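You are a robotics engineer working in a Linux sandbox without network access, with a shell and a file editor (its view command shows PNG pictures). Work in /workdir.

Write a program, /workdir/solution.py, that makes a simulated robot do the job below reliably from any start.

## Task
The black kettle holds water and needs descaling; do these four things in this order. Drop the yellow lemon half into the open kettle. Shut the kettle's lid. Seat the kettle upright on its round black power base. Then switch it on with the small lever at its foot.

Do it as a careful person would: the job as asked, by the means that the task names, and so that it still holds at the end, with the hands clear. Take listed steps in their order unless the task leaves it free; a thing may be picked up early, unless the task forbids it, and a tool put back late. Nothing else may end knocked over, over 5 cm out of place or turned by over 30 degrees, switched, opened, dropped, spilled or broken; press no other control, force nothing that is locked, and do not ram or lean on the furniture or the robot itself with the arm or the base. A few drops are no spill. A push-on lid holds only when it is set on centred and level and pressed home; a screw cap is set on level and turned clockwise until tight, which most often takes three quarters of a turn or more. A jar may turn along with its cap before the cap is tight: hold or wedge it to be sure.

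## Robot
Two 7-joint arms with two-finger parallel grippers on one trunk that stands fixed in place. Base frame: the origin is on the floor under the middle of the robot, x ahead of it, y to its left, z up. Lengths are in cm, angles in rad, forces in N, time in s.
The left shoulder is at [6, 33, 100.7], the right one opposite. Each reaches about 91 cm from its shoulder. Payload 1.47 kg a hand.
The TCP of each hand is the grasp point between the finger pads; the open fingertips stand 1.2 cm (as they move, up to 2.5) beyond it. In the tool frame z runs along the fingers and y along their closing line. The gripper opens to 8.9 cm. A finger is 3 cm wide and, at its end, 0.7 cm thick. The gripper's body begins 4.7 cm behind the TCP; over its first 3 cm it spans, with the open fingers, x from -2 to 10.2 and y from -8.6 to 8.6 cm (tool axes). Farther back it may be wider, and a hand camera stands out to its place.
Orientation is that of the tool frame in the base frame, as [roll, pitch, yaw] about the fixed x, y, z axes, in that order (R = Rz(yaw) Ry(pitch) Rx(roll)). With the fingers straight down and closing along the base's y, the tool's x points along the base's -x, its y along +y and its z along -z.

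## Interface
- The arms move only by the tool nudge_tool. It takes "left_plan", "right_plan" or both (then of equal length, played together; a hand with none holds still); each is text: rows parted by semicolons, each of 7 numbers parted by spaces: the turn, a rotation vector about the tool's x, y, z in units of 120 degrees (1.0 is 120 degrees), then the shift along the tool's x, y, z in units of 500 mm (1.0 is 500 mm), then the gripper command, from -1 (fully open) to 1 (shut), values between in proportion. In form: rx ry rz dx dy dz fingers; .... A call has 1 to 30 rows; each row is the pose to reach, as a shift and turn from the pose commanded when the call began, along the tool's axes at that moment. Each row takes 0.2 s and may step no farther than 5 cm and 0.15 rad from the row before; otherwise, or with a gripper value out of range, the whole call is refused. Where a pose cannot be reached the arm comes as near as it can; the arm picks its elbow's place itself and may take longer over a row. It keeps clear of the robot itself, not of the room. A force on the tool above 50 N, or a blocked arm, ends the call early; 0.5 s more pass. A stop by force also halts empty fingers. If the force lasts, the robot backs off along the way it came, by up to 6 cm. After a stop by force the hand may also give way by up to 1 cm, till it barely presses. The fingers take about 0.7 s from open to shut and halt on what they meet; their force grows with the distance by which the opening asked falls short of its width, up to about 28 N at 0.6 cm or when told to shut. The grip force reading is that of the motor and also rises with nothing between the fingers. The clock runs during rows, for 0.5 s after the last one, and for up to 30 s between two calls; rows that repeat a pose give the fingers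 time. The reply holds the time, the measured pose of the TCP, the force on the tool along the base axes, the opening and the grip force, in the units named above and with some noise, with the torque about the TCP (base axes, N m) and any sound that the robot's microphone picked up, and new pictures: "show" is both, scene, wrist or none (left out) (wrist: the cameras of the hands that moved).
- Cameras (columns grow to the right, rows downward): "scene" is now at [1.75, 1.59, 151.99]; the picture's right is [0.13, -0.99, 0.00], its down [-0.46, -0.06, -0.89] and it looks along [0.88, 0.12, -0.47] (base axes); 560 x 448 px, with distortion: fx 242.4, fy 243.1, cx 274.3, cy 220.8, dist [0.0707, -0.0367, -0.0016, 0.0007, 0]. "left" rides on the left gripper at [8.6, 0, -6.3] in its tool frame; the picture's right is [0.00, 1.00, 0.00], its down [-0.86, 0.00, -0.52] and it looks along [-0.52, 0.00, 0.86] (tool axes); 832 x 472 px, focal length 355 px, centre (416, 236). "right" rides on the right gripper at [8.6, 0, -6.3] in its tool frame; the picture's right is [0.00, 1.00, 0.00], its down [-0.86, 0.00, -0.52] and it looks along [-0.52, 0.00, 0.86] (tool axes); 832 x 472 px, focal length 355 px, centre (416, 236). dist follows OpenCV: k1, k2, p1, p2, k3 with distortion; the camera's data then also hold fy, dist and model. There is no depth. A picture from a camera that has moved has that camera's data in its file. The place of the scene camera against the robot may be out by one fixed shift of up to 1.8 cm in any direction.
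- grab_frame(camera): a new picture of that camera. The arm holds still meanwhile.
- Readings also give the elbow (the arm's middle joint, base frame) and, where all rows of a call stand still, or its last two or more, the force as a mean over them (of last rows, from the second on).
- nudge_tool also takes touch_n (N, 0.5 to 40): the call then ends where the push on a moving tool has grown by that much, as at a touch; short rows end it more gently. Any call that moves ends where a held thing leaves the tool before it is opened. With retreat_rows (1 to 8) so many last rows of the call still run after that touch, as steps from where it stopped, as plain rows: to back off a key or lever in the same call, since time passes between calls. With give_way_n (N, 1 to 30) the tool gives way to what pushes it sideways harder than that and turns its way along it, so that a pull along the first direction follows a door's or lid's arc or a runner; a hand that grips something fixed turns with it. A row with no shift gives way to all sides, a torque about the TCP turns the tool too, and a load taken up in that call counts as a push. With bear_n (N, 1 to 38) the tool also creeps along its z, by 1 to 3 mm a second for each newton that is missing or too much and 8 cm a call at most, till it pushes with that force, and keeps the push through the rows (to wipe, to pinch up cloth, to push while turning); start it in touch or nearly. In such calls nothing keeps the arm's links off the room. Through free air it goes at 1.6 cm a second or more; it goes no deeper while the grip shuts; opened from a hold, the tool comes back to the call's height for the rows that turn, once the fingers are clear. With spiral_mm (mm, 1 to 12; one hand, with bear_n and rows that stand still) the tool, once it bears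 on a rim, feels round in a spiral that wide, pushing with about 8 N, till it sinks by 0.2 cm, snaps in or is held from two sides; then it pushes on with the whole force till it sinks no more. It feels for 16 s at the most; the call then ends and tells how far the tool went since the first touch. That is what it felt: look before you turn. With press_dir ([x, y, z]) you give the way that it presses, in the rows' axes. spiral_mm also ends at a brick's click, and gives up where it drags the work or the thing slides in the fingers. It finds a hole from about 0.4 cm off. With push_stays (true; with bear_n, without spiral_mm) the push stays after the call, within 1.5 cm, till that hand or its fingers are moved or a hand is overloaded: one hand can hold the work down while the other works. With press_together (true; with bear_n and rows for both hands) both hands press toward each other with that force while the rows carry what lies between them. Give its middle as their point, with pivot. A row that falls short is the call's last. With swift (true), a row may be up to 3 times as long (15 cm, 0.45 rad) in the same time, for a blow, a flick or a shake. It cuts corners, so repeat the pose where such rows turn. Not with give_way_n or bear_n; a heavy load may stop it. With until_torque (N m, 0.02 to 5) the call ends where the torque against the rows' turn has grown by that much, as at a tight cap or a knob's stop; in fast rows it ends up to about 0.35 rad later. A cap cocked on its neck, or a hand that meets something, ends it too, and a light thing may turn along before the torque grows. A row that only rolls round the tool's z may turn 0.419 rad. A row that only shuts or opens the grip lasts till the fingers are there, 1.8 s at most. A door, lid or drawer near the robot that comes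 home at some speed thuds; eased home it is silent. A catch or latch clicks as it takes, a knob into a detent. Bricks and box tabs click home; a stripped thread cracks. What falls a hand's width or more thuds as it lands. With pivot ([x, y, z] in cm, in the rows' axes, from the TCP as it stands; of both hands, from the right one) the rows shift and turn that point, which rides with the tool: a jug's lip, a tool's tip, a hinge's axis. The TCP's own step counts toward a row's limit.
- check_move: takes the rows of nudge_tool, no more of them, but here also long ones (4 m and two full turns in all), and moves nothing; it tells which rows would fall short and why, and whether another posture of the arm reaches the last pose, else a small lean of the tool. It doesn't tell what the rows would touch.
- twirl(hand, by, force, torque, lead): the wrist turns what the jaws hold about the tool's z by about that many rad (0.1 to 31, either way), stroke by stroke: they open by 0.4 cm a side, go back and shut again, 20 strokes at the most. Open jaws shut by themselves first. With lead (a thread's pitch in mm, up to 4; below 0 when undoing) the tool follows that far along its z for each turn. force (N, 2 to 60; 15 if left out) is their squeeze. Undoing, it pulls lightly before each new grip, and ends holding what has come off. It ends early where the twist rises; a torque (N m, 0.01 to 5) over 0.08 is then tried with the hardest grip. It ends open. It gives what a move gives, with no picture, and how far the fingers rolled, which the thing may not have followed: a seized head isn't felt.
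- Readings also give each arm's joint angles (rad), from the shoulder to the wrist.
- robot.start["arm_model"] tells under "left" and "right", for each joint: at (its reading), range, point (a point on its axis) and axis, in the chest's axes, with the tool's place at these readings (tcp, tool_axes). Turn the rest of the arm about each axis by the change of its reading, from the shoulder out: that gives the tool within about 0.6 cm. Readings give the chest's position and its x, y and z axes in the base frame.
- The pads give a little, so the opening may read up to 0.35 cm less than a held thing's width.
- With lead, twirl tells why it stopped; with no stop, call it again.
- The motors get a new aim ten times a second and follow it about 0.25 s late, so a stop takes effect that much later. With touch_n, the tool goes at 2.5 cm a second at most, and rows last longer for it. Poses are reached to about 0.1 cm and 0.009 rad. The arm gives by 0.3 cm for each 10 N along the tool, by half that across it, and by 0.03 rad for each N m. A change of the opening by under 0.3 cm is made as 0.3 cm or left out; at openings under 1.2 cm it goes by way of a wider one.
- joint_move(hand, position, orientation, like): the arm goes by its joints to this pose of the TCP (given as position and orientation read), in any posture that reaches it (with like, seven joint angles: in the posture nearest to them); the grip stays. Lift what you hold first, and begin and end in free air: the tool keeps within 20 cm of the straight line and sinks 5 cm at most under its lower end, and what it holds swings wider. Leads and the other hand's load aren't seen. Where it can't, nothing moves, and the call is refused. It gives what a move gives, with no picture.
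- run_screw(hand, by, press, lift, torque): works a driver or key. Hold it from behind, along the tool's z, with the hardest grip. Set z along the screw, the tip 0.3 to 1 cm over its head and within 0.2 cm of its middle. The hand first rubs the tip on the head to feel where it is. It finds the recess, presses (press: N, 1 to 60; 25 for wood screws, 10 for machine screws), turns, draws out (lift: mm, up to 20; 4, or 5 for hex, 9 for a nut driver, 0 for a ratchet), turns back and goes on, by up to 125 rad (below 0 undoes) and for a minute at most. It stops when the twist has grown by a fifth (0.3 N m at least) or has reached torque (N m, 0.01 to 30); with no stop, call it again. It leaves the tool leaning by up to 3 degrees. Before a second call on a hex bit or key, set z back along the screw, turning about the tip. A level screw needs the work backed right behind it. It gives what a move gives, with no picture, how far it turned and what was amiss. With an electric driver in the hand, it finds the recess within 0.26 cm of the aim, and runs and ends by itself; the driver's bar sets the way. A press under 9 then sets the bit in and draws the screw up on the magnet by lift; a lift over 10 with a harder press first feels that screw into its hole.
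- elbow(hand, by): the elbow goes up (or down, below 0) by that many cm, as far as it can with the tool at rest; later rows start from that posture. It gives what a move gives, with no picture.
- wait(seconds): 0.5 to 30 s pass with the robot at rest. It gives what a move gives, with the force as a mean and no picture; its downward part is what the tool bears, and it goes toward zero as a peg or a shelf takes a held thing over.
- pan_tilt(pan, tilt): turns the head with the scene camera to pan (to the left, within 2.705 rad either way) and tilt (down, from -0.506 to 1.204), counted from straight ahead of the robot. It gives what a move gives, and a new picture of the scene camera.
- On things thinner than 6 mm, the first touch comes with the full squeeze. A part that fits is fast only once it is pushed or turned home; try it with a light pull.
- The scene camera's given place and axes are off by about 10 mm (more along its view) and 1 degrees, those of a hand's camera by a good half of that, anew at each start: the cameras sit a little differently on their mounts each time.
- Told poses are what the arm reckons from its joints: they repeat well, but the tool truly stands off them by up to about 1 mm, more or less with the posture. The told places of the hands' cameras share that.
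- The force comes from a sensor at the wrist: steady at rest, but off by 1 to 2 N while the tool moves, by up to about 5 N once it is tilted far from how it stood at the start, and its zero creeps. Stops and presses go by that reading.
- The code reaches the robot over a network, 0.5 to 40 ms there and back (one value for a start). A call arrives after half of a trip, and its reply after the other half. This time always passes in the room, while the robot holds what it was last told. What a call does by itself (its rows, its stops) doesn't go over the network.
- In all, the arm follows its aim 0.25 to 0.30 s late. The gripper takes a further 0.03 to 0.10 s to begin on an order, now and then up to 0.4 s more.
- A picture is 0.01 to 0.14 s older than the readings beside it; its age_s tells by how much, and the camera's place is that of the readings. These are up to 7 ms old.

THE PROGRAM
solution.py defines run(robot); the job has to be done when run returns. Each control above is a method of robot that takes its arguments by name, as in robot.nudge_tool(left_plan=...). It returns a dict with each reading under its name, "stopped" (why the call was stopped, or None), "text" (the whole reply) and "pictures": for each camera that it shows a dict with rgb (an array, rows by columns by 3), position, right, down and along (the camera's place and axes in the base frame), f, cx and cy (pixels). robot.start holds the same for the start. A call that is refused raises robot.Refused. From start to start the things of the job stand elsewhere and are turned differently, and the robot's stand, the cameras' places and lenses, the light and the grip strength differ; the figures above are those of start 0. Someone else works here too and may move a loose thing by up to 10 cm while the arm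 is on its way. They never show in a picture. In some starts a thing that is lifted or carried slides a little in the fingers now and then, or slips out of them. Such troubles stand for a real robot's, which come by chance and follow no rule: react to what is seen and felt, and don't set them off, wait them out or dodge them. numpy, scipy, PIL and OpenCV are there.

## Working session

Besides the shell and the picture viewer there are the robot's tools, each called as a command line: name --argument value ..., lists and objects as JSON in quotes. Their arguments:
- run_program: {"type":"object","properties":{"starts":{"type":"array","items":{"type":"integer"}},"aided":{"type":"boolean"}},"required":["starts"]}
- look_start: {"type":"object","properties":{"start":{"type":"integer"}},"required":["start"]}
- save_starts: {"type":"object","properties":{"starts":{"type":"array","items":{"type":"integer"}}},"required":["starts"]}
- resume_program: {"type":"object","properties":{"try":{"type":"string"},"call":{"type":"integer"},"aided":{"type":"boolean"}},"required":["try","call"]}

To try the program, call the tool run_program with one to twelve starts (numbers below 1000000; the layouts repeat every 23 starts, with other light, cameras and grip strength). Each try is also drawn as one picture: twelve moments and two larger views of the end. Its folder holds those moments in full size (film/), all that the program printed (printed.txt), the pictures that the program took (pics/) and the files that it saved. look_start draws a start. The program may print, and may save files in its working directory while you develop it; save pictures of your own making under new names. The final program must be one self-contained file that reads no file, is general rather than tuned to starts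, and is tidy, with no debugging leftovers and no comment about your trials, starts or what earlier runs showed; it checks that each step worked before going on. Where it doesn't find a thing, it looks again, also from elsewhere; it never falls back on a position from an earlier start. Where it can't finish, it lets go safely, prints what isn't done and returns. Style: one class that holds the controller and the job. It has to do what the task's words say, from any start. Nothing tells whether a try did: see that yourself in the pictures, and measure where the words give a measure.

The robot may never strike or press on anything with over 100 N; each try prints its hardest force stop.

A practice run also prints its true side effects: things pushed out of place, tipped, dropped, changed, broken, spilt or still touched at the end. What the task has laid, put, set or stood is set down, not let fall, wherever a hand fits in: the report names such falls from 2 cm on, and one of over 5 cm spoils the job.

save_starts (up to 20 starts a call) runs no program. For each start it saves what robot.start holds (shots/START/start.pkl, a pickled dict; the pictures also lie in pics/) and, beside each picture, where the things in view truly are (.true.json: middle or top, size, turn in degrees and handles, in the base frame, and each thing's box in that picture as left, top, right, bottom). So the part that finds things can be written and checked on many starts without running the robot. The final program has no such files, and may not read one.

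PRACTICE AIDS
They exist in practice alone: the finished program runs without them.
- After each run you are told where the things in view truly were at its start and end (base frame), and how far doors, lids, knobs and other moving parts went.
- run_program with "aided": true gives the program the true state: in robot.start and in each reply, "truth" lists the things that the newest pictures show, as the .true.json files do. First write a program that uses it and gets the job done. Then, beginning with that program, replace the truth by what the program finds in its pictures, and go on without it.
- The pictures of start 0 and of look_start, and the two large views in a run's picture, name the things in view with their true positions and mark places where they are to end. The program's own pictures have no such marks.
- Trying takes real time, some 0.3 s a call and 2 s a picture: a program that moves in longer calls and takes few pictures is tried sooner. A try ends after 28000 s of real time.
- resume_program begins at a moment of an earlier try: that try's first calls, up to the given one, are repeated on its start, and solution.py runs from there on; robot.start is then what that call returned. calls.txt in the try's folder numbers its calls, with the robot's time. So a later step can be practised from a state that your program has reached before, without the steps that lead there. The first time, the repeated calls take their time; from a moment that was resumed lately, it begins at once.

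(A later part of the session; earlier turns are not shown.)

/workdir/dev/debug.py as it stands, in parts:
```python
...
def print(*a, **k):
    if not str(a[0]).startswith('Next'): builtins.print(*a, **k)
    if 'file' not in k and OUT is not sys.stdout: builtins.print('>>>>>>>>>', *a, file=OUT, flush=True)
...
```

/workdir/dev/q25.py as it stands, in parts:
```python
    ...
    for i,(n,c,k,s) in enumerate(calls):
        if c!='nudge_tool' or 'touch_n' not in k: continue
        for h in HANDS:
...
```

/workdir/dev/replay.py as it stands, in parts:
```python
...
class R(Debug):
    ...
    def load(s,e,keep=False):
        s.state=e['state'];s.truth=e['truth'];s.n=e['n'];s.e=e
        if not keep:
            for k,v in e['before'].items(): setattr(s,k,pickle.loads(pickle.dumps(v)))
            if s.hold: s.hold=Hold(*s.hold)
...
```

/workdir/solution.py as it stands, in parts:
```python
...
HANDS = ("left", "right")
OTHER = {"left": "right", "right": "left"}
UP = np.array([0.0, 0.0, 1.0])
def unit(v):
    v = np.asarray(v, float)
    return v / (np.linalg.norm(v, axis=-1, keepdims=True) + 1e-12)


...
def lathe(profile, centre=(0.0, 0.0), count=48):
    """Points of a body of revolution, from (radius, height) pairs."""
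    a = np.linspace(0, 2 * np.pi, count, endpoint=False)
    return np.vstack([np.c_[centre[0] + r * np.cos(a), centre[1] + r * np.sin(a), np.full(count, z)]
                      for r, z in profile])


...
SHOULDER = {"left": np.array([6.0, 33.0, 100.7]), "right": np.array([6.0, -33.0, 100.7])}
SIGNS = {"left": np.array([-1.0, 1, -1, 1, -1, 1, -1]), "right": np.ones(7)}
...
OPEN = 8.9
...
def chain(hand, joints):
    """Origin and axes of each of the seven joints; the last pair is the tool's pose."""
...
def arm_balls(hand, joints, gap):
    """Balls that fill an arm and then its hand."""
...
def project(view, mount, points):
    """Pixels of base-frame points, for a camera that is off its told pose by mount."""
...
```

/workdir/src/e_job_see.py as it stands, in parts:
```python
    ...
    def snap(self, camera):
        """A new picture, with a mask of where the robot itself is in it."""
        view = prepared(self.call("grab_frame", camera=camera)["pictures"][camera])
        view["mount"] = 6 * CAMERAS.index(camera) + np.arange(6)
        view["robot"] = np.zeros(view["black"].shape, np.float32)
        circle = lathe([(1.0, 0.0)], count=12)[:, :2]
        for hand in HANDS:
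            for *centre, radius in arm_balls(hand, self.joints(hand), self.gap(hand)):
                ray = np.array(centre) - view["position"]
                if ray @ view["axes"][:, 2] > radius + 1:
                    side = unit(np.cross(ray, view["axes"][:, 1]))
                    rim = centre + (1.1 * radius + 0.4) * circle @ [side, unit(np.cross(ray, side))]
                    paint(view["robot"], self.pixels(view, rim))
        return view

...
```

```bash
cd /workdir && cat > dev/q31.py <<'E'
import pickle,sys,glob,numpy as np
exec(open('/workdir/solution.py').read().split('import pickle, time')[0])
np.set_printoptions(precision=2, suppress=True, linewidth=190)
rows=[]
for f in sorted(glob.glob('runs/0*/calls.pkl')):
    try: calls=pickle.load(open(f,'rb'))
    except Exception: continue
    prev=None
    for n,c,k,s in calls:
        if c=='joint_move' and prev is not None and 'like' in k:
            h=k['hand']; like=np.array(k['like']); got=np.array(s[h+'_joint angles']); was=np.array(prev[h+'_joint angles'])
            a=np.linalg.norm(arm_balls(h,like,OPEN)-arm_balls(h,got,OPEN),axis=1).max()
            rows.append((f.split('/')[1],n,h,a,was,like,got,np.array(prev[OTHER[h]+'_joint angles'])))
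        prev=s
pickle.dump(rows,open('/tmp/jm.pkl','wb'))
print(len(rows))
for r in rows:
    run,n,h,a,was,like,got,_=r
    m=np.array([1,-1 if h=='left' else 1,1])
    if a>4:
        o,_=chain(h,like); g,_=chain(h,got); w,_=chain(h,was)
        print(run,n,h[0],'%.0f'%a,like*SIGNS[h],'d',(got-like)*SIGNS[h],'el',((o[2]-SHOULDER[h])*m).round(0),((g[2]-SHOULDER[h])*m).round(0),'wr',((o[4]-SHOULDER[h])*m).round(0))
E
python3 dev/q31.py | cut -c1-220 | tail -90
```

```text
7401
019_start28 53 l 24 [-0.13 -0.   -0.19  1.71 -0.56  0.48  0.73] d [ 0.38  0.05 -0.1   0.2   0.04 -0.06 -0.03] el [ 5.  2. 29.] [ 7. -0. 29.] wr [38. 13. 32.]
019_start29 64 r 6 [-0.78  1.14  1.89  1.63 -0.19  0.64 -0.88] d [-0.07 -0.22 -0.11 -0.    0.44  0.   -0.27] el [ 22. -15.  14.] [ 19. -14.  19.] wr [46.  8. 26.]
019_start29 65 r 20 [-0.78  1.26  2.18  1.67  0.11  0.79 -1.09] d [-0.38 -0.69 -0.36 -0.08  1.04  0.42 -0.53] el [ 22. -16.  12.] [ 11. -12.  25.] wr [41.  6. 32.]
019_start29 66 r 6 [-1.11  0.78  1.84  1.59  0.82  1.11 -1.39] d [-0.06 -0.2  -0.14 -0.02  0.25  0.16 -0.1 ] el [ 13. -15.  22.] [ 11. -12.  25.] wr [42.  1. 33.]
019_start29 67 r 11 [-1.06  0.98  1.86  1.6   0.48  1.02 -1.17] d [-0.06 -0.4  -0.3  -0.05  0.51  0.26 -0.24] el [ 16. -18.  17.] [ 12. -12.  24.] wr [45. -2. 29.]
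019_start29 68 r 11 [-0.96  0.91  1.79  1.69  0.42  0.91 -1.15] d [-0.03 -0.4  -0.28 -0.05  0.53  0.25 -0.28] el [ 17. -15.  19.] [12. -9. 25.] wr [44.  6. 27.]
019_start29 69 r 11 [-0.99  0.92  1.78  1.58  0.32  1.05 -1.19] d [-0.02 -0.39 -0.32 -0.04  0.52  0.2  -0.27] el [ 17. -16.  19.] [ 13. -10.  25.] wr [46.  1. 29.]
019_start29 71 r 7 [-0.78  1.14  1.89  1.63 -0.19  0.64 -0.88] d [-0.07 -0.24 -0.13 -0.01  0.46  0.02 -0.28] el [ 22. -15.  14.] [ 19. -13.  19.] wr [46.  8. 26.]
020_start55 126 r 12 [ 0.84  1.11 -1.83  1.42  2.41  1.2  -1.18] d [-0.   -0.46  0.52 -0.05 -0.44 -0.37 -0.24] el [21. 16. 14.] [16. 10. 23.] wr [49.  0. 28.]
022_start47 29 l 4 [ 0.1   0.23 -0.07  1.44 -1.    0.81  1.46] d [ 0.07  0.05 -0.08  0.02  0.01 -0.11 -0.03] el [12. -1. 27.] [13. -1. 27.] wr [47. -2. 32.]
022_start47 136 r 9 [-0.28  0.2   0.92  1.87 -0.69  1.96  0.88] d [-0.03 -0.12  0.1   0.04 -0.16 -0.13  0.26] el [10.  2. 28.] [ 6.  3. 29.] wr [37. 23. 21.]
022_start47 137 r 8 [-0.34  0.02  0.81  1.95 -0.5   1.74  0.69] d [-0.09 -0.19  0.12  0.06 -0.05 -0.17  0.11] el [ 5.  2. 29.] [-0.  5. 29.] wr [36. 18. 23.]
022_start47 138 r 8 [-0.38 -0.13  0.69  2.02 -0.09  1.55  0.22] d [-0.05 -0.13  0.13 -0.01 -0.24 -0.05  0.32] el [ 2.  3. 30.] [-2.  5. 29.] wr [35. 13. 25.]
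022_start71 119 r 7 [-0.66  0.66  1.77  2.12 -1.67  1.64  1.6 ] d [-0.03 -0.02  0.09 -0.03 -0.06 -0.03  0.09] el [17. -6. 24.] [16. -7. 24.] wr [27. 27. 19.]
022_start73 33 l 7 [ 0.62  1.02 -1.73  1.51  0.23  0.43  0.79] d [ 0.03 -0.23  0.15 -0.   -0.57  0.01  0.36] el [ 23. -10.  16.] [20. -8. 21.] wr [47. 14. 26.]
025_start0 6 r 7 [ 0.09 -0.14 -0.27  1.5   1.21  1.64 -1.77] d [-1.42 -0.1   1.14 -0.01  0.28  0.24 -0.05] el [ 1. -1. 30.] [ 3.  5. 29.] wr [32. -8. 44.]
026_start55 29 r 22 [ 0.2   0.2   0.78  1.22 -0.77  1.03  0.24] d [-0.4   0.28  0.33  0.2   0.27 -0.15 -0.49] el [ 9.  5. 28.] [16.  2. 25.] wr [28. 31. 43.]
031_start69 6 r 7 [ 0.12 -0.14 -0.3   1.51  1.2   1.64 -1.76] d [-1.46 -0.09  1.18 -0.02  0.27  0.24 -0.05] el [ 1. -1. 30.] [ 3.  4. 29.] wr [32. -7. 44.]
031_start79 172 r 6 [ 1.08  1.34 -1.48  0.89 -0.23  1.28  2.07] d [-0.07 -0.2   0.43 -0.02 -0.46  0.09  0.16] el [18. 23.  6.] [19. 21. 10.] wr [50. 36. 11.]
032_start99 58 r 10 [ 1.03  1.33 -2.32  1.2   1.9   1.54 -0.29] d [ 0.2  -0.33  0.46 -0.   -0.55 -0.36 -0.02] el [18. 22. 11.] [13. 21. 17.] wr [43. 23. 35.]
032_start99 59 r 5 [ 1.06  1.13 -1.99  1.22  1.59  1.35 -0.32] d [ 0.07 -0.19  0.25 -0.   -0.29 -0.19  0.02] el [17. 20. 14.] [15. 19. 18.] wr [46. 18. 33.]
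032_start99 60 r 12 [ 1.03  1.33 -2.32  1.2   1.9   1.54 -0.29] d [ 0.23 -0.42  0.59  0.01 -0.7  -0.46  0.  ] el [18. 22. 11.] [12. 20. 19.] wr [43. 23. 35.]
032_start99 61 r 6 [ 1.04  1.15 -1.93  1.22  1.47  1.18 -0.28] d [ 0.06 -0.22  0.28  0.01 -0.34 -0.2   0.06] el [17. 20. 14.] [15. 18. 18.] wr [48. 17. 31.]
032_start99 62 r 14 [ 1.03  1.33 -2.32  1.2   1.9   1.54 -0.29] d [ 0.24 -0.51  0.7   0.01 -0.85 -0.53  0.04] el [18. 22. 11.] [11. 19. 20.] wr [43. 23. 35.]
032_start99 64 r 10 [ 1.03  1.33 -2.32  1.2   1.9   1.54 -0.29] d [ 0.2  -0.35  0.49  0.   -0.58 -0.38 -0.02] el [18. 22. 11.] [13. 21. 17.] wr [43. 23. 35.]
032_start99 65 r 5 [ 1.04  1.17 -1.94  1.17  1.58  1.26 -0.29] d [ 0.05 -0.19  0.26  0.01 -0.3  -0.19  0.02] el [17. 20. 13.] [16. 19. 17.] wr [48. 20. 31.]
032_start99 66 r 13 [ 1.03  1.33 -2.32  1.2   1.9   1.54 -0.29] d [ 0.23 -0.45  0.62  0.   -0.74 -0.47  0.02] el [18. 22. 11.] [12. 19. 19.] wr [43. 23. 35.]
032_start99 67 r 9 [ 1.03  1.22 -1.99  1.28  1.7   1.22 -0.38] d [ 0.08 -0.35  0.43  0.01 -0.5  -0.34  0.04] el [18. 20. 12.] [15. 18. 19.] wr [48. 16. 30.]
034_start102 142 r 4 [-1.25  1.24  2.28  2.79 -2.23  1.55  2.26] d [-0.09 -0.1   0.05 -0.01  0.05 -0.1   0.06] el [ 12. -24.  13.] [  9. -23.  16.] wr [16. 11. 15.]
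035_start50 34 l 6 [ 0.62  1.04 -1.73  1.46  0.05  0.53  0.98] d [ 0.02 -0.21  0.16 -0.01 -0.46  0.04  0.27] el [ 23. -10.  16.] [21. -9. 20.] wr [48. 12. 26.]
038_start38 126 r 17 [ 0.89  1.17 -2.52  1.69  1.03  1.58 -0.2 ] d [ 0.62 -0.41  0.1   0.06 -0.66 -0.39  0.38] el [18. 18. 15.] [ 4. 17. 24.] wr [29. -1. 43.]
038_start38 128 r 9 [ 0.89  1.17 -2.52  1.69  1.03  1.58 -0.2 ] d [ 0.29 -0.19  0.1   0.04 -0.3  -0.23  0.15] el [18. 18. 15.] [12. 19. 20.] wr [29. -1. 43.]
038_start38 129 r 11 [ 0.94  1.01 -2.27  1.68  0.88  1.41 -0.2 ] d [ 0.36 -0.33  0.06  0.05 -0.46 -0.25  0.26] el [17. 16. 18.] [ 8. 14. 25.] wr [33. -6. 40.]
038_start38 130 r 8 [ 1.04  0.96 -2.32  1.7   0.76  1.35 -0.08] d [ 0.26 -0.22  0.03  0.03 -0.32 -0.15  0.19] el [14. 17. 20.] [ 8. 16. 24.] wr [31. -5. 41.]
038_start38 131 r 16 [ 0.82  1.12 -2.34  1.59  0.54  1.66 -0.05] d [ 0.49 -0.46  0.15  0.03 -0.58 -0.15  0.45] el [20. 16. 16.] [ 8. 14. 25.] wr [35. -4. 41.]
038_start38 132 r 7 [ 1.04  0.9  -2.27  1.68  0.5   1.53  0.06] d [ 0.21 -0.18  0.02  0.01 -0.24 -0.08  0.18] el [14. 16. 21.] [ 9. 15. 24.] wr [31. -7. 41.]
039_start38 62 r 10 [-2.01  1.09  2.14  1.09 -0.65  1.8  -0.79] d [-0.17 -0.34 -0.43  0.03  0.52 -0.14 -0.27] el [ -6. -24.  16.] [ -7. -19.  22.] wr [  9. -46.  39.]
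039_start38 63 r 5 [-2.03  1.    1.89  1.06 -0.29  1.78 -0.95] d [-0.05 -0.17 -0.24  0.01  0.26 -0.03 -0.14] el [ -6. -24.  17.] [ -6. -21.  20.] wr [  9. -48.  37.]
039_start41 34 r 11 [ 0.61  1.43 -2.33  0.94  2.45  1.03 -0.39] d [ 0.14 -0.37  0.76 -0.06 -0.68 -0.34 -0.2 ] el [26. 13.  8.] [22. 14. 14.] wr [55. 13. 27.]
039_start61 61 r 10 [-1.88  1.01  2.12  0.94 -0.74  1.92 -0.79] d [-0.14 -0.33 -0.52  0.03  0.56 -0.15 -0.26] el [ -3. -24.  18.] [ -3. -19.  23.] wr [ 11. -45.  42.]
039_start61 102 r 10 [-2.2   1.1   2.46  1.67 -0.55  1.52 -0.29] d [-0.32 -0.23 -0.07  0.02  0.36 -0.12 -0.26] el [-12. -22.  17.] [-14. -14.  22.] wr [ 11. -28.  43.]
039_start61 104 r 7 [-2.2   1.1   2.46  1.67 -0.55  1.52 -0.29] d [-0.23 -0.16 -0.06  0.02  0.26 -0.1  -0.18] el [-12. -22.  17.] [-14. -17.  21.] wr [ 11. -28.  43.]
039_start61 106 r 8 [-2.2   1.1   2.46  1.67 -0.55  1.52 -0.29] d [-0.27 -0.2  -0.07  0.02  0.31 -0.11 -0.22] el [-12. -22.  17.] [-14. -16.  21.] wr [ 11. -28.  43.]
039_start61 107 r 4 [-2.34  1.09  2.45  1.68 -0.46  1.47 -0.44] d [-0.13 -0.1  -0.04  0.01  0.15 -0.05 -0.11] el [-14. -20.  17.] [-15. -17.  19.] wr [  8. -29.  43.]
039_start61 108 r 7 [-2.2   1.1   2.46  1.67 -0.55  1.52 -0.29] d [-0.22 -0.16 -0.06  0.02  0.24 -0.1  -0.17] el [-12. -22.  17.] [-14. -17.  20.] wr [ 11. -28.  43.]
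```

```bash
cd /workdir && cat > dev/q32.py <<'E'
import pickle,sys,glob,numpy as np
exec(open('/workdir/solution.py').read().split('import pickle, time')[0])
np.set_printoptions(precision=2, suppress=True, linewidth=190)
rows=pickle.load(open('/tmp/jm.pkl','rb'))
def feats(h,j):
    o,_=chain(h,j); e=o[2]-o[0]; out=[]
    for w in (o[4]-o[0],o[6]-o[0]):
        u=unit(w); off=e-(e@u)*u; up=unit(UP-u[2]*u)
        out+=[np.degrees(np.arccos(unit(off)@up)),off[2]]
    return np.array(out+[e[2], o[2][2]-o[4][2], o[2][2]-o[6][2]])
F=np.array([feats(r[2],r[5]) for r in rows]); G=np.array([feats(r[2],r[6]) for r in rows]); A=np.array([r[3] for r in rows])
order=np.argsort(-F[:,0])
for i in order[:110]: print(rows[i][0],rows[i][1],'%.1f'%A[i],F[i].round(0),G[i].round(0))
E
python3 dev/q32.py
```

```text
038_start18 34 2.2 [132.  -5. 106.  -2.   7. -21. -21.] [124.  -4.  97.  -1.   8. -20. -20.]
039_start18 34 1.8 [128.  -5. 101.  -1.   8. -19. -20.] [120.  -4.  93.  -0.   9. -18. -19.]
039_start41 34 11.1 [127.  -5. 100.  -1.   8. -20. -20.] [ 77.   2.  58.   5.  14. -14. -13.]
039_start41 36 1.7 [127.  -5. 100.  -1.   8. -20. -20.] [120.  -4.  93.  -0.   9. -19. -19.]
032_start99 62 14.4 [119.  -5.  81.   2.  11. -24. -13.] [ 63.   5.  45.  13.  20. -14.  -3.]
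032_start99 66 12.9 [119.  -5.  81.   2.  11. -24. -13.] [ 69.   4.  49.  12.  19. -15.  -5.]
032_start99 60 12.2 [119.  -5.  81.   2.  11. -24. -13.] [ 72.   3.  50.  12.  19. -16.  -5.]
032_start99 64 10.4 [119.  -5.  81.   2.  11. -24. -13.] [ 80.   2.  55.  10.  17. -17.  -6.]
032_start99 58 9.8 [119.  -5.  81.   2.  11. -24. -13.] [ 82.   1.  57.  10.  17. -17.  -7.]
039_start61 105 2.9 [110.  -3.  63.   9.  16. -28. -21.] [103.  -2.  57.  10.  17. -27. -20.]
038_start38 126 17.4 [108.  -3.  71.   7.  15. -28. -15.] [ 60.   5.  38.  18.  24. -19.  -7.]
038_start38 128 8.6 [108.  -3.  71.   7.  15. -28. -15.] [ 84.   1.  55.  13.  20. -23. -11.]
039_start38 64 0.8 [102.  -2.  69.   7.  16. -23.  -9.] [ 99.  -1.  67.   7.  17. -23.  -8.]
039_start38 62 9.9 [102.  -2.  69.   7.  16. -23.  -9.] [ 65.   4.  48.  13.  22. -19.  -3.]
039_start61 61 9.7 [102.  -1.  63.   8.  18. -24.  -8.] [ 61.   3.  43.  13.  23. -20.  -3.]
039_start61 63 1.1 [102.  -1.  63.   8.  18. -24.  -8.] [ 98.  -1.  61.   8.  18. -24.  -7.]
039_start61 108 6.8 [ 99.  -2.  64.  10.  17. -26. -14.] [ 82.   2.  51.  14.  20. -23. -10.]
039_start61 104 7.1 [ 99.  -2.  64.  10.  17. -26. -14.] [ 81.   2.  50.  14.  21. -23. -10.]
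039_start61 102 9.8 [ 99.  -2.  64.  10.  17. -26. -14.] [ 74.   3.  45.  16.  22. -22.  -9.]
039_start61 106 8.3 [ 99.  -2.  64.  10.  17. -26. -14.] [ 77.   2.  48.  15.  21. -22.  -9.]
038_start38 131 15.9 [ 99.  -2.  67.   9.  16. -25. -10.] [ 55.   7.  36.  19.  25. -17.  -1.]
019_start29 65 19.9 [ 99.  -2.  81.   3.  12. -20. -29.] [ 45.  10.  40.  15.  25. -10. -15.]
039_start61 107 4.2 [ 98.  -1.  62.  10.  17. -26. -15.] [ 87.   1.  54.  13.  19. -24. -12.]
039_start41 35 1.6 [ 97.  -1.  74.   2.  11. -16. -16.] [ 90.   0.  68.   3.  12. -15. -15.]
032_start99 67 9.3 [ 96.  -1.  70.   6.  12. -18.  -8.] [ 62.   6.  47.  13.  19. -11.  -1.]
039_start16 187 2.0 [ 96.  -2.  76.   5.   7. -14.  -1.] [ 91.  -0.  72.   6.   9. -13.   1.]
015_start7 19 2.0 [ 96.  -2.  71.   7.  10. -16.   0.] [ 90.  -0.  67.   8.  11. -15.   2.]
034_start122 19 1.9 [ 93.  -1.  70.   7.  10. -15.   1.] [ 88.   1.  66.   9.  12. -14.   2.]
032_start99 65 5.2 [ 93.  -1.  64.   7.  13. -17.  -6.] [ 73.   3.  52.  11.  17. -14.  -2.]
032_start99 59 5.3 [ 93.  -1.  63.   7.  14. -19.  -7.] [ 74.   3.  50.  11.  18. -15.  -3.]
039_start61 103 3.3 [ 92.  -0.  58.  11.  19. -25. -13.] [ 83.   1.  52.  13.  20. -23. -12.]
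015_start4 14 2.0 [ 92.  -0.  62.   8.  11. -16.   2.] [ 86.   1.  57.  10.  13. -14.   4.]
032_start99 61 5.9 [ 91.  -0.  65.   7.  14. -17.  -7.] [ 70.   4.  51.  12.  18. -13.  -3.]
020_start55 128 1.8 [91. -0. 78.  5.  6. -9.  1.] [86.  1. 74.  7.  8. -7.  3.]
035_start50 145 1.9 [ 89.   0.  74.   6.   8. -11.   1.] [85.  2. 70.  8. 10. -9.  3.]
019_start28 280 2.0 [ 89.   0.  73.   5.   8. -10.   1.] [85.  2. 68.  7.  9. -8.  3.]
032_start99 63 1.3 [ 89.   0.  61.   8.  16. -19.  -8.] [ 84.   1.  58.   9.  17. -18.  -7.]
035_start50 16 2.0 [ 88.   1.  61.   9.  12. -14.   3.] [ 83.   2.  57.  10.  13. -12.   5.]
039_start61 62 0.9 [ 88.   0.  60.   8.  14. -16.  -2.] [ 83.   1.  58.   8.  15. -16.  -1.]
039_start30 19 1.9 [ 87.   1.  64.   9.  12. -14.   3.] [ 82.   2.  60.  11.  14. -13.   4.]
039_start38 63 5.0 [ 87.   0.  64.   8.  17. -20.  -6.] [ 68.   3.  54.  11.  20. -17.  -4.]
026_start50 16 1.9 [ 87.   1.  58.  10.  13. -14.   4.] [ 81.   2.  54.  11.  14. -13.   5.]
019_start33 240 1.9 [ 86.   1.  67.   8.  11. -11.   3.] [ 82.   3.  63.  10.  12. -10.   4.]
022_start73 16 2.0 [ 86.   1.  60.   9.  12. -13.   4.] [ 81.   3.  55.  11.  14. -12.   5.]
038_start38 129 11.4 [ 85.   1.  59.  12.  18. -21.  -6.] [ 53.   7.  37.  20.  25. -15.  -0.]
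019_start27 127 1.8 [84.  2. 69.  8. 10. -9.  3.] [80.  3. 65.  9. 11. -7.  5.]
038_start18 33 1.5 [ 84.   1.  56.   6.  18. -20. -19.] [ 78.   2.  52.   7.  19. -19. -18.]
031_start77 129 2.0 [ 84.   2.  65.   9.  11. -10.   4.] [79.  4. 60. 10. 13. -9.  5.]
019_start31 191 2.1 [ 84.   2.  63.   9.  11. -10.   4.] [79.  4. 59. 10. 13. -8.  5.]
019_start27 19 2.0 [ 83.   2.  54.  10.  14. -13.   5.] [ 77.   3.  50.  12.  15. -11.   6.]
039_start18 33 1.6 [ 83.   1.  65.   5.  15. -15. -16.] [ 76.   2.  59.   6.  16. -14. -15.]
038_start18 67 2.1 [ 82.   2.  60.   9.  15. -15.  -3.] [ 76.   4.  55.  10.  17. -13.  -2.]
039_start41 33 1.5 [ 82.   1.  59.   7.  16. -16. -12.] [ 76.   2.  55.   8.  17. -15. -11.]
020_start55 126 12.4 [ 82.   2.  67.   6.  14. -13. -13.] [42. 10. 31. 15. 23. -7. -4.]
020_start55 129 3.2 [ 82.   2.  67.   6.  14. -13. -13.] [ 72.   4.  57.   8.  17. -12. -10.]
019_start29 71 6.7 [ 82.   2.  71.   8.  14. -12. -13.] [65.  7. 57. 13. 19. -9. -8.]
019_start29 64 6.4 [ 82.   2.  71.   8.  14. -12. -13.] [66.  7. 57. 13. 19. -9. -8.]
015_start5 208 1.9 [81.  3. 68.  8. 10. -6.  4.] [77.  4. 63. 10. 11. -5.  5.]
038_start38 130 8.0 [ 81.   2.  55.  13.  20. -21.  -8.] [ 59.   6.  40.  18.  24. -17.  -4.]
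026_start54 216 1.9 [81.  3. 61. 10. 12. -9.  5.] [76.  5. 57. 12. 14. -8.  7.]
031_start79 172 6.1 [80.  1. 82.  2.  6. -4. -5.] [54.  4. 70.  6. 10. -2. -2.]
031_start79 174 0.3 [80.  1. 82.  2.  6. -4. -5.] [79.  2. 82.  2.  6. -4. -5.]
032_start96 16 2.0 [ 80.   3.  54.  11.  14. -12.   6.] [ 74.   4.  49.  13.  16. -10.   7.]
026_start76 19 1.6 [ 79.   3.  56.  12.  15. -13.   5.] [ 74.   4.  53.  13.  16. -11.   6.]
038_start16 194 2.0 [78.  4. 62. 10. 12. -7.  6.] [73.  6. 57. 12. 14. -5.  7.]
015_start10 19 0.4 [ 78.   0.   9.   9.  27. -31. -33.] [ 76.   1.   8.   9.  27. -31. -33.]
039_start18 171 2.0 [78.  4. 59. 10. 13. -7.  6.] [73.  6. 54. 12. 14. -6.  7.]
020_start50 461 0.2 [77.  4. 68. 10. 13. -8. -0.] [77.  4. 68. 10. 13. -8. -0.]
031_start34 140 1.8 [76.  4. 60.  9. 11. -5.  5.] [71.  5. 55. 11. 13. -4.  7.]
038_start38 249 0.8 [76.  5. 71.  8. 10. -2.  3.] [74.  5. 69.  9. 10. -1.  4.]
039_start41 174 1.8 [76.  5. 58. 11. 14. -8.  6.] [72.  6. 54. 13. 15. -6.  8.]
038_start38 132 6.5 [ 75.   3.  50.  15.  21. -20.  -3.] [ 58.   6.  38.  19.  24. -17.   1.]
033_start119 47 0.1 [ 75.   4.  67.   8.  15. -11. -12.] [ 75.   4.  67.   8.  15. -11. -12.]
026_start46 188 1.9 [75.  5. 55. 12. 14. -8.  7.] [70.  6. 51. 13. 16. -6.  8.]
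020_start50 581 0.1 [74.  5. 71.  9. 11. -3.  0.] [75.  5. 71.  9. 11. -3.  0.]
035_start50 36 0.4 [ 74.   4.  67.   8.  16. -10. -12.] [ 73.   4.  66.   9.  16. -10. -12.]
035_start50 34 5.7 [ 74.   4.  67.   8.  16. -10. -12.] [58.  7. 53. 12. 20. -8. -8.]
020_start50 701 0.2 [74.  6. 69. 10. 12. -2.  1.] [74.  5. 69. 10. 12. -3.  1.]
034_start148 271 1.8 [74.  5. 57. 12. 15. -7.  7.] [69.  7. 53. 14. 16. -6.  8.]
022_start74 210 0.3 [74.  3. 72.  6. 11. -7. -1.] [73.  3. 72.  6. 12. -7. -1.]
033_start119 29 2.0 [73.  5. 48. 13. 16. -9.  8.] [68.  6. 44. 14. 17. -8.  9.]
034_start125 266 2.0 [73.  6. 55. 13. 15. -7.  7.] [68.  7. 51. 14. 17. -6.  9.]
035_start118 210 1.8 [73.  6. 56. 13. 15. -7.  7.] [68.  7. 52. 14. 16. -6.  9.]
020_start50 741 0.2 [73.  6. 68. 10. 12. -3.  1.] [73.  6. 68. 10. 12. -3.  1.]
020_start50 662 0.3 [73.  6. 68. 10. 12. -3.  1.] [73.  6. 68. 10. 12. -3.  1.]
041_start240 267 1.8 [73.  6. 55. 13. 15. -7.  7.] [68.  7. 52. 14. 16. -6.  9.]
019_start29 67 10.7 [ 72.   5.  63.  10.  17. -12. -14.] [42. 11. 41. 16. 24. -7. -7.]
015_start9 133 1.8 [72.  6. 52. 13. 15. -7.  8.] [68.  7. 48. 14. 16. -5. 10.]
022_start56 319 1.7 [72.  6. 55. 13. 15. -7.  8.] [68.  7. 51. 14. 17. -6.  9.]
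039_start7 120 1.6 [72.  6. 59. 10. 15. -7.  2.] [69.  8. 55. 11. 17. -6.  4.]
022_start72 221 1.9 [72.  6. 53. 13. 15. -7.  8.] [67.  7. 49. 14. 17. -5.  9.]
022_start73 35 0.2 [ 72.   5.  65.   9.  16. -10. -12.] [ 71.   5.  64.   9.  16. -10. -11.]
022_start73 33 6.5 [ 72.   5.  65.   9.  16. -10. -12.] [55.  8. 50. 14. 21. -7. -7.]
039_start41 71 1.7 [ 72.   4.  48.  12.  19. -14.  -1.] [ 67.   6.  45.  13.  20. -12.   0.]
033_start115 235 1.8 [72.  6. 56. 12. 14. -4.  7.] [67.  7. 52. 13. 15. -3.  9.]
038_start18 30 0.3 [ 72.   0.  13.   8.  28. -32. -38.] [ 72.   0.  13.   8.  27. -32. -38.]
035_start102 215 0.5 [72.  8. 66. 11. 13. -2.  1.] [71.  8. 65. 11. 14. -2.  1.]
020_start50 383 0.2 [72.  6. 69.  9. 12. -3.  1.] [72.  5. 70.  9. 12. -3.  1.]
022_start57 194 2.3 [71.  6. 52. 13. 15. -6.  8.] [65.  8. 47. 15. 16. -4. 10.]
038_start18 361 1.8 [71.  6. 55. 13. 15. -5.  8.] [67.  8. 51. 14. 16. -4. 10.]
026_start76 221 1.5 [71.  7. 61. 10. 15. -5.  3.] [68.  8. 57. 11. 16. -4.  4.]
019_start29 94 0.2 [71.  7. 65. 11. 13. -3.  1.] [71.  7. 65. 11. 14. -3.  1.]
026_start76 158 1.6 [71.  7. 60. 10. 15. -6.  3.] [68.  8. 57. 12. 16. -5.  4.]
026_start75 83 0.1 [71.  7. 65. 11. 14. -3.  1.] [71.  7. 65. 11. 14. -3.  1.]
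032_start99 147 1.1 [71.  7. 64. 11. 14. -5.  2.] [69.  8. 62. 12. 15. -4.  3.]
032_start99 196 1.8 [71.  6. 45. 12. 15. -6.  8.] [66.  7. 41. 14. 16. -5.  9.]
039_start18 67 2.5 [71.  6. 57. 11. 16. -8. -1.] [64.  8. 52. 13. 18. -5.  1.]
035_start75 82 0.2 [71.  7. 65. 11. 14. -3.  1.] [70.  7. 65. 12. 14. -3.  1.]
020_start50 621 0.2 [70.  6. 66. 11. 13. -3.  2.] [71.  6. 66. 11. 13. -3.  2.]
015_start7 174 1.9 [70.  6. 45. 12. 15. -6.  8.] [65.  7. 40. 14. 16. -4.  9.]
```

```bash
cd /workdir && cat >> dev/q32.py <<'E'
import cv2
def plot(ix,iy,xr,yr):
    im=np.full((500,600,3),255,np.uint8)
    for i in np.argsort(A):
        x=int((F[i,ix]-xr[0])/(xr[1]-xr[0])*600); y=int(500-(F[i,iy]-yr[0])/(yr[1]-yr[0])*500)
        c=(200,200,200) if A[i]<1.2 else (0,160,0) if A[i]<3.5 else (0,0,255)
        cv2.circle(im,(x,y),2 if A[i]<3.5 else 4,c,-1)
    for v in range(int(xr[0]),int(xr[1]),10 if xr[1]-xr[0]<100 else 20): cv2.putText(im,str(v),(int((v-xr[0])/(xr[1]-xr[0])*600),495),0,0.4,(0,0,0))
    for v in range(int(yr[0]),int(yr[1]),10): cv2.putText(im,str(v),(0,int(500-(v-yr[0])/(yr[1]-yr[0])*500)),0,0.4,(0,0,0))
    return im
cv2.imwrite('/tmp/v.png',np.hstack([plot(0,6,(0,140),(-40,40)),plot(0,2,(0,140),(0,120)),plot(0,4,(0,140),(0,40))]))
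E
python3 dev/q32.py >/dev/null
```

```text
(no output)
```

View /tmp/v.png

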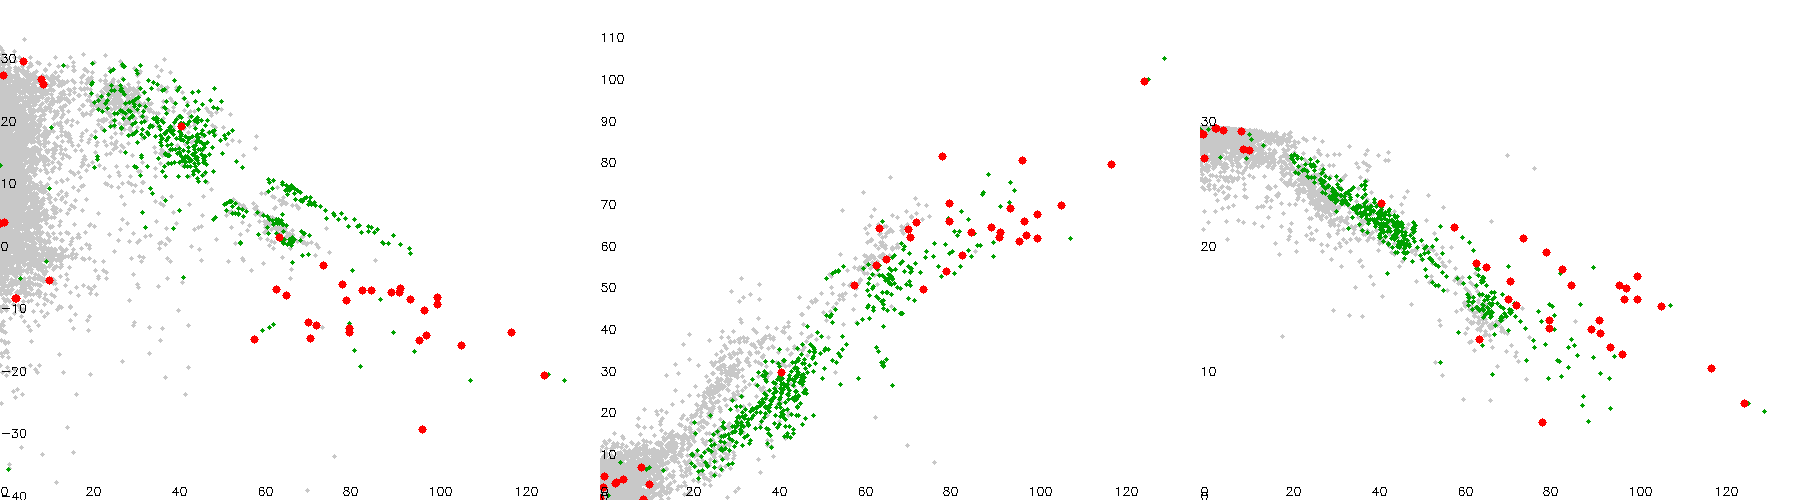

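```bash
cd /workdir && awk '{printf "%s:%s:%s ", $1,$2,$4} END{print ""}' runs/040_start240/calls.txt | sed 's/grab_frame/g/g; s/nudge_tool/n/g; s/joint_move/J/g' | fold -w 200 | head -30; cat runs/041_start240/trace.txt | cut -c1-150 | grep -v look; cat dev/t_plan.py; cat dev/ed.py
```

```text
1:1.3:J 2:2.5:J 3:3.7:J 4:4.9:J 5:6.1:J 6:7.2:J 7:8.3:J 8:9.4:J 9:10.5:pan_tilt 10:10.5:g 11:10.5:g 12:10.5:g 13:21.6:n 14:23.0:J 15:24.2:J 16:25.6:J 17:27.0:J 18:29.1:J 19:30.5:J 20:31.8:J 21:31.8:g 
22:31.8:g 23:31.9:g 24:34.7:n 25:34.7:g 26:34.7:g 27:34.8:g 28:38.6:n 29:40.1:n 30:43.0:n 31:44.5:n 32:44.5:g 33:44.6:g 34:44.6:g 35:51.3:n 36:51.3:g 37:51.4:g 38:51.4:g 39:53.0:n 40:55.9:n 41:56.8:n 
42:57.7:n 43:60.7:n 44:60.7:g 45:60.7:g 46:60.8:g 47:62.5:n 48:63.4:n 49:67.1:n 50:68.8:n 51:70.3:J 52:71.6:J 53:72.9:J 54:74.2:J 55:75.5:J 56:76.9:J 57:78.2:J 58:79.5:n 59:80.6:J 60:81.6:J 61:82.8:pa
n_tilt 62:82.8:g 63:82.8:g 64:82.8:g 65:86.1:J 66:87.7:J 67:89.1:J 68:91.2:J 69:91.3:g 70:91.3:g 71:91.3:g 72:94.5:n 73:94.5:g 74:94.6:g 75:94.6:g 76:98.9:n 77:100.7:n 78:101.8:n 79:104.1:n 80:105.8:J
 81:107.2:J 82:108.5:J 83:108.5:g 84:108.5:g 85:108.5:g 86:110.4:n 87:110.5:g 88:110.5:g 89:110.5:g 90:113.9:n 91:113.9:g 92:113.9:g 93:113.9:g 94:115.5:n 95:117.0:wait 96:117.0:g 97:117.0:g 98:117.1:
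g 99:118.8:n 100:120.5:n 101:121.6:J 102:123.0:J 103:124.3:n 104:125.3:pan_tilt 105:125.4:g 106:125.4:g 107:125.4:g 108:131.4:n 109:132.8:J 110:134.1:J 111:135.2:J 112:135.2:g 113:135.2:g 114:135.3:g 
115:137.8:n 116:137.8:g 117:137.8:g 118:137.8:g 119:142.6:n 120:144.1:n 121:145.4:J 122:146.5:J 123:147.7:J 124:148.9:J 125:150.6:n 126:151.6:pan_tilt 127:151.6:g 128:151.7:g 129:151.7:g 130:156.8:n 1
31:158.7:n 132:159.7:pan_tilt 133:159.7:g 134:159.8:g 135:159.8:g 136:164.6:n 137:166.2:J 138:167.6:J 139:169.0:J 140:170.2:J 141:171.6:J 142:172.9:J 143:174.2:J 144:174.2:g 145:174.3:g 146:174.3:g 14
7:176.9:n 148:176.9:g 149:177.0:g 150:177.0:g 151:178.8:n 152:182.5:n 153:184.0:n 154:187.5:n 155:189.0:n 156:189.0:g 157:189.1:g 158:189.1:g 159:191.4:n 160:192.8:n 161:192.8:g 162:192.8:g 163:192.8:
g 164:195.1:n 165:203.4:n 166:203.4:g 167:203.4:g 168:203.5:g 169:205.0:n 170:212.0:n 171:212.0:g 172:212.0:g 173:212.1:g 174:214.1:n 175:216.3:n 176:217.2:n 177:218.2:n 178:219.1:n 179:220.8:n 180:22
0.8:g 181:220.9:g 182:220.9:g 183:223.7:n 184:225.1:n 185:228.8:n 186:230.5:n 187:232.1:J 188:233.5:J 189:234.9:J 190:236.4:J 191:237.8:J 192:239.3:J 193:240.6:n 194:241.6:pan_tilt 195:241.6:g 196:241
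.6:g 197:241.7:g 198:247.0:n 199:248.5:J 200:249.8:J 201:251.2:J 202:252.5:J 203:253.8:J 204:255.1:J 205:256.4:J 206:257.6:J 207:257.6:g 208:257.7:g 209:257.7:g 210:260.3:n 211:260.3:g 212:260.3:g 213
:260.3:g 214:262.5:n 215:266.2:n 216:267.7:n 217:269.2:n 218:271.2:n 219:272.4:n 220:272.4:g 221:272.4:g 222:272.4:g 223:274.4:n 224:281.1:n 225:281.1:g 226:281.1:g 227:281.2:g 228:283.3:n 229:284.4:n
 230:284.4:g 231:284.4:g 232:284.5:g 233:288.5:n 234:288.5:g 235:288.5:g 236:288.6:g 237:290.4:n 238:293.9:n 239:293.9:g 240:293.9:g 241:293.9:g 242:296.1:n 243:298.9:n 244:299.8:n 245:300.7:n 246:303
.5:n 247:303.5:g 248:303.5:g 249:303.6:g 250:306.4:n 251:307.4:n 252:311.1:n 253:312.8:n 254:314.2:J 255:315.6:J 256:316.9:J 257:318.2:J 258:319.6:J 259:321.0:J 260:322.4:J 261:323.7:n 262:324.7:pan_t
ilt 263:324.7:g 264:324.8:g 265:324.8:g 266:328.0:n 267:329.2:J 268:331.1:J 269:332.3:J 270:333.8:J 271:333.8:g 272:333.8:g 273:333.9:g 274:337.2:n 275:337.2:g 276:337.2:g 277:337.2:g 278:338.9:n 279:
343.6:n 280:344.9:n 281:346.8:n 282:346.8:g 283:346.9:g 284:346.9:g 285:349.4:J 286:350.8:J 287:351.9:J 288:353.0:J 289:354.8:n 290:355.8:pan_tilt 291:355.8:g 292:355.8:g 293:355.9:g 
 12    11 lid 0.86
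>>>>>>>>> Next: drop the lemon into the kettle.
 12    11 == approach shift_routehandle_hold() left 1.8 [0.89 0.56 0.72 0.65 0.49 0.25]
 28    45 grip 0.0 4.76 [-2.1, -2.5, 1.3] [-0.58, 0.94, 0.09]
 35    55 STOP stopped in row 9 (left hand): the force on the tool changed by as much as was asked; the c [0.0, -0.2, -8.3] [0.1, -0.2, -0.7]
 45    66 STOP stopped in row 12 (left hand): the force on the tool changed by as much as was asked; the  [-0.8, -1.1, -6.6] [0.1, -0.1, -0.3]
 68    92 lid 0.92
>>>>>>>>> Next: drop the lemon into the kettle.
 68    92 == approach take_route left 4.6 [0.59 0.18 0.6  0.46 0.45 0.08]
 83   113 grip 3.7 5.37 [0.0, -0.5, 0.9] [-0.03, 0.1, 0.02]
 85   116 == approach drop_route left 0.6 [0.38 0.28 0.95 0.09 0.68 0.16]
101   132 heard: thud
105   133 inside True
114   143 lid 0.91
>>>>>>>>> Next: shut the lid.
114   143 == approach lid_route right 0.6 [0.53 0.44 0.37 0.5  0.72 0.8 ]
126   164 heard: click
135   173 lid 0.03
>>>>>>>>> Next: seat the kettle on its base.
135   173 == approach seat_route(None,) right 1.1 [0.88 0.49 0.09 0.42 0.18 0.86]
152   198 grip 0.0 4.81 [-0.2, -0.9, -1.0] [-1.15, -0.13, -0.05]
169   226 STOP stopped in row 9 (right hand): the force on the tool changed by as much as was asked; the  [-0.1, -0.8, 1.2] [-0.8, -1.4, -8.3]
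194   263 lid 0.01
>>>>>>>>> Next: seat the kettle on its base.
194   263 == approach seat_route(np.float64(-1.1981123549250075),) right 2.7 [0.84 0.59 0.28 0.49 0.5  0.67]
212   286 grip 0.0 4.64 [0.0, -2.1, -0.6] [-0.99, 0.42, -0.05]
239   317 STOP stopped in row 11 (right hand): the force on the tool changed by as much as was asked; the [0.2, -0.9, 1.1] [-0.2, 1.2, -8.2]
262   344 lid 0.02
>>>>>>>>> Next: switch the kettle on.
262   344 == approach lever_route right 0.4 [0.65 0.31 0.83 0.23 0.29 0.73]
276   362 heard: click
281   366 lamp 159
290   374 lid 0.02
>>>>>>>>> Done.
290   374 end cpu 67
import os; os.environ['OMP_NUM_THREADS']='1'
exec(open('/workdir/solution.py').read().split('\nimport pickle, time')[0])
import pickle,sys,time,json,glob
np.set_printoptions(precision=1,suppress=True,linewidth=200)
S=pickle.load(open('/workdir/dev/scenes.pkl','rb'))
class Rb: start={'head pan, tilt':[0,0]}
def new(P):
    t=Descaler(Rb);t.poses={k:v.copy() for k,v in P.items()};t.rest={h:t.lookout(h,REST,1) for h in HANDS};return t
def end(t,p):
    g=t.route(p).path[-1];t.poses['kettle']=np.r_[g[0][0],g[1][0],0,0]
def shift(t):
    hs=[handle_hold,tow_hold]+[rim_hold]*(t.lid=='open'); ps=[t.best_plan(partial(shift_route,h)) for h in hs]; p=min(ps,key=lambda p:p.cost)
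    o=' SHIFT(%s now %.1f)'%(' '.join('%.1f'%p.cost for p in ps),awkwardness(t.poses,t.poses['kettle'][:3],t.poses['kettle'][3])); t.shifts+=1
    if p.cost>=100: return o+' STUCK',False
    k=t.poses['kettle'].copy(); end(t,p); d=t.poses['kettle']-k
    return o+p.hand[0]+'[%.0f %.0f %.0f]'%(d[0],d[1],57.3*d[3]),True
def sim(P):
    t=new(P);o='';stage=0
    while t.shifts<7:
        if stage==0:
            a,b=min([(t.plan(take_route,h),t.plan(drop_route,h)) for h in HANDS],key=lambda p:p[0].cost+p[1].cost);o+=' lemon %s %.1f %.1f'%(a.hand[0],a.cost,b.cost)
            if max(a.cost,b.cost)<100: del t.poses['lemon'];stage=1;continue
        elif stage==1:
            a=t.best_plan(lid_route);b=t.seating_plan();o+=' lid %s %.1f (%.1f)'%(a.hand[0],a.cost,b.cost)
            if max(a.cost,b.cost)<(7 if t.shifts<3 else 100): t.lid='shut';stage=2;continue
        elif stage==2:
            a=t.seating_plan();o+=' seat %s %.1f'%(a.hand[0],a.cost)
            if a.cost<100:
                end(t,a);a=t.best_plan(lever_route);o+=' lever %s %.1f'%(a.hand[0],a.cost)
                return ('OK  ' if a.cost<100 else 'FAIL')+o
        s,ok=shift(t);o+=s
        if not ok: break
    return 'FAIL'+o
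def one(s):
    t0=time.time();return f'{s} '+sim(S[s])+' %.0fs'%(time.time()-t0)
if __name__=='__main__':
    from multiprocessing import Pool
    with Pool(2) as p:
        for o in p.imap(one,list(map(int,sys.argv[1:]))): print(o,flush=True)
def sub(f,a,b):
    f='/workdir/'+f; s=open(f).read(); assert s.count(a)==1,(f,a,s.count(a)); open(f,'w').write(s.replace(a,b))
def cut(f,a,b,new):
    f='/workdir/'+f; s=open(f).read(); i=s.index(a); j=s.index(b,i) if b else len(s); open(f,'w').write(s[:i]+new+s[j:])
A,B,C,D,R,K,S,P,G=('src/'+f+'.py' for f in 'a_head b_arm c_things d_see dd_routes e0_job_core e_job_see f_job_plan g_job_steps'.split())
```

```bash
cd /workdir && cp -r src src_v5 && cat > /tmp/t.py <<'E'
import pickle
exec(open('/workdir/solution.py').read())
ims=[]
for run,ks in (('041_start245',(0,8,12)),('039_start21',(0,2,9))):
  log=pickle.load(open(f'/workdir/runs/{run}/log.pkl','rb'))
  for k in ks:
    e=log[k]; v=e['pics'][0]; im=v['rgb'].copy(); m=e['before']['mounts'][:6]
    circle = lathe([(1.0, 0.0)], count=12)[:, :2]
    for h in HANDS:
        j=np.array(e['state'][h+'_joint angles']); o,ax=chain(h,j)
        extra=[np.r_[SHOULDER[h]+ax[2]@[0,0,z],7] for z in (0,11)]
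        for n,(*c,r) in enumerate(list(arm_balls(h,j,e['state'][h+'_finger_gap']))+extra):
            ray=np.array(c)-v['position']
            if ray@v['axes'][:,2]>r+1:
                side=unit(np.cross(ray,v['axes'][:,1])); rim=c+(1.1*r+.4)*circle@[side,unit(np.cross(ray,side))]
                cv2.polylines(im,[project(v,m,rim).round().astype(np.int32)],True,(255,0,0) if n>=30 else (0,255,0))
    ims.append(im)
cv2.imwrite('/tmp/v.png',np.vstack([np.hstack(ims[:3]),np.hstack(ims[3:])])[...,::-1])
E
python3 /tmp/t.py
```

```text
(no output)
```

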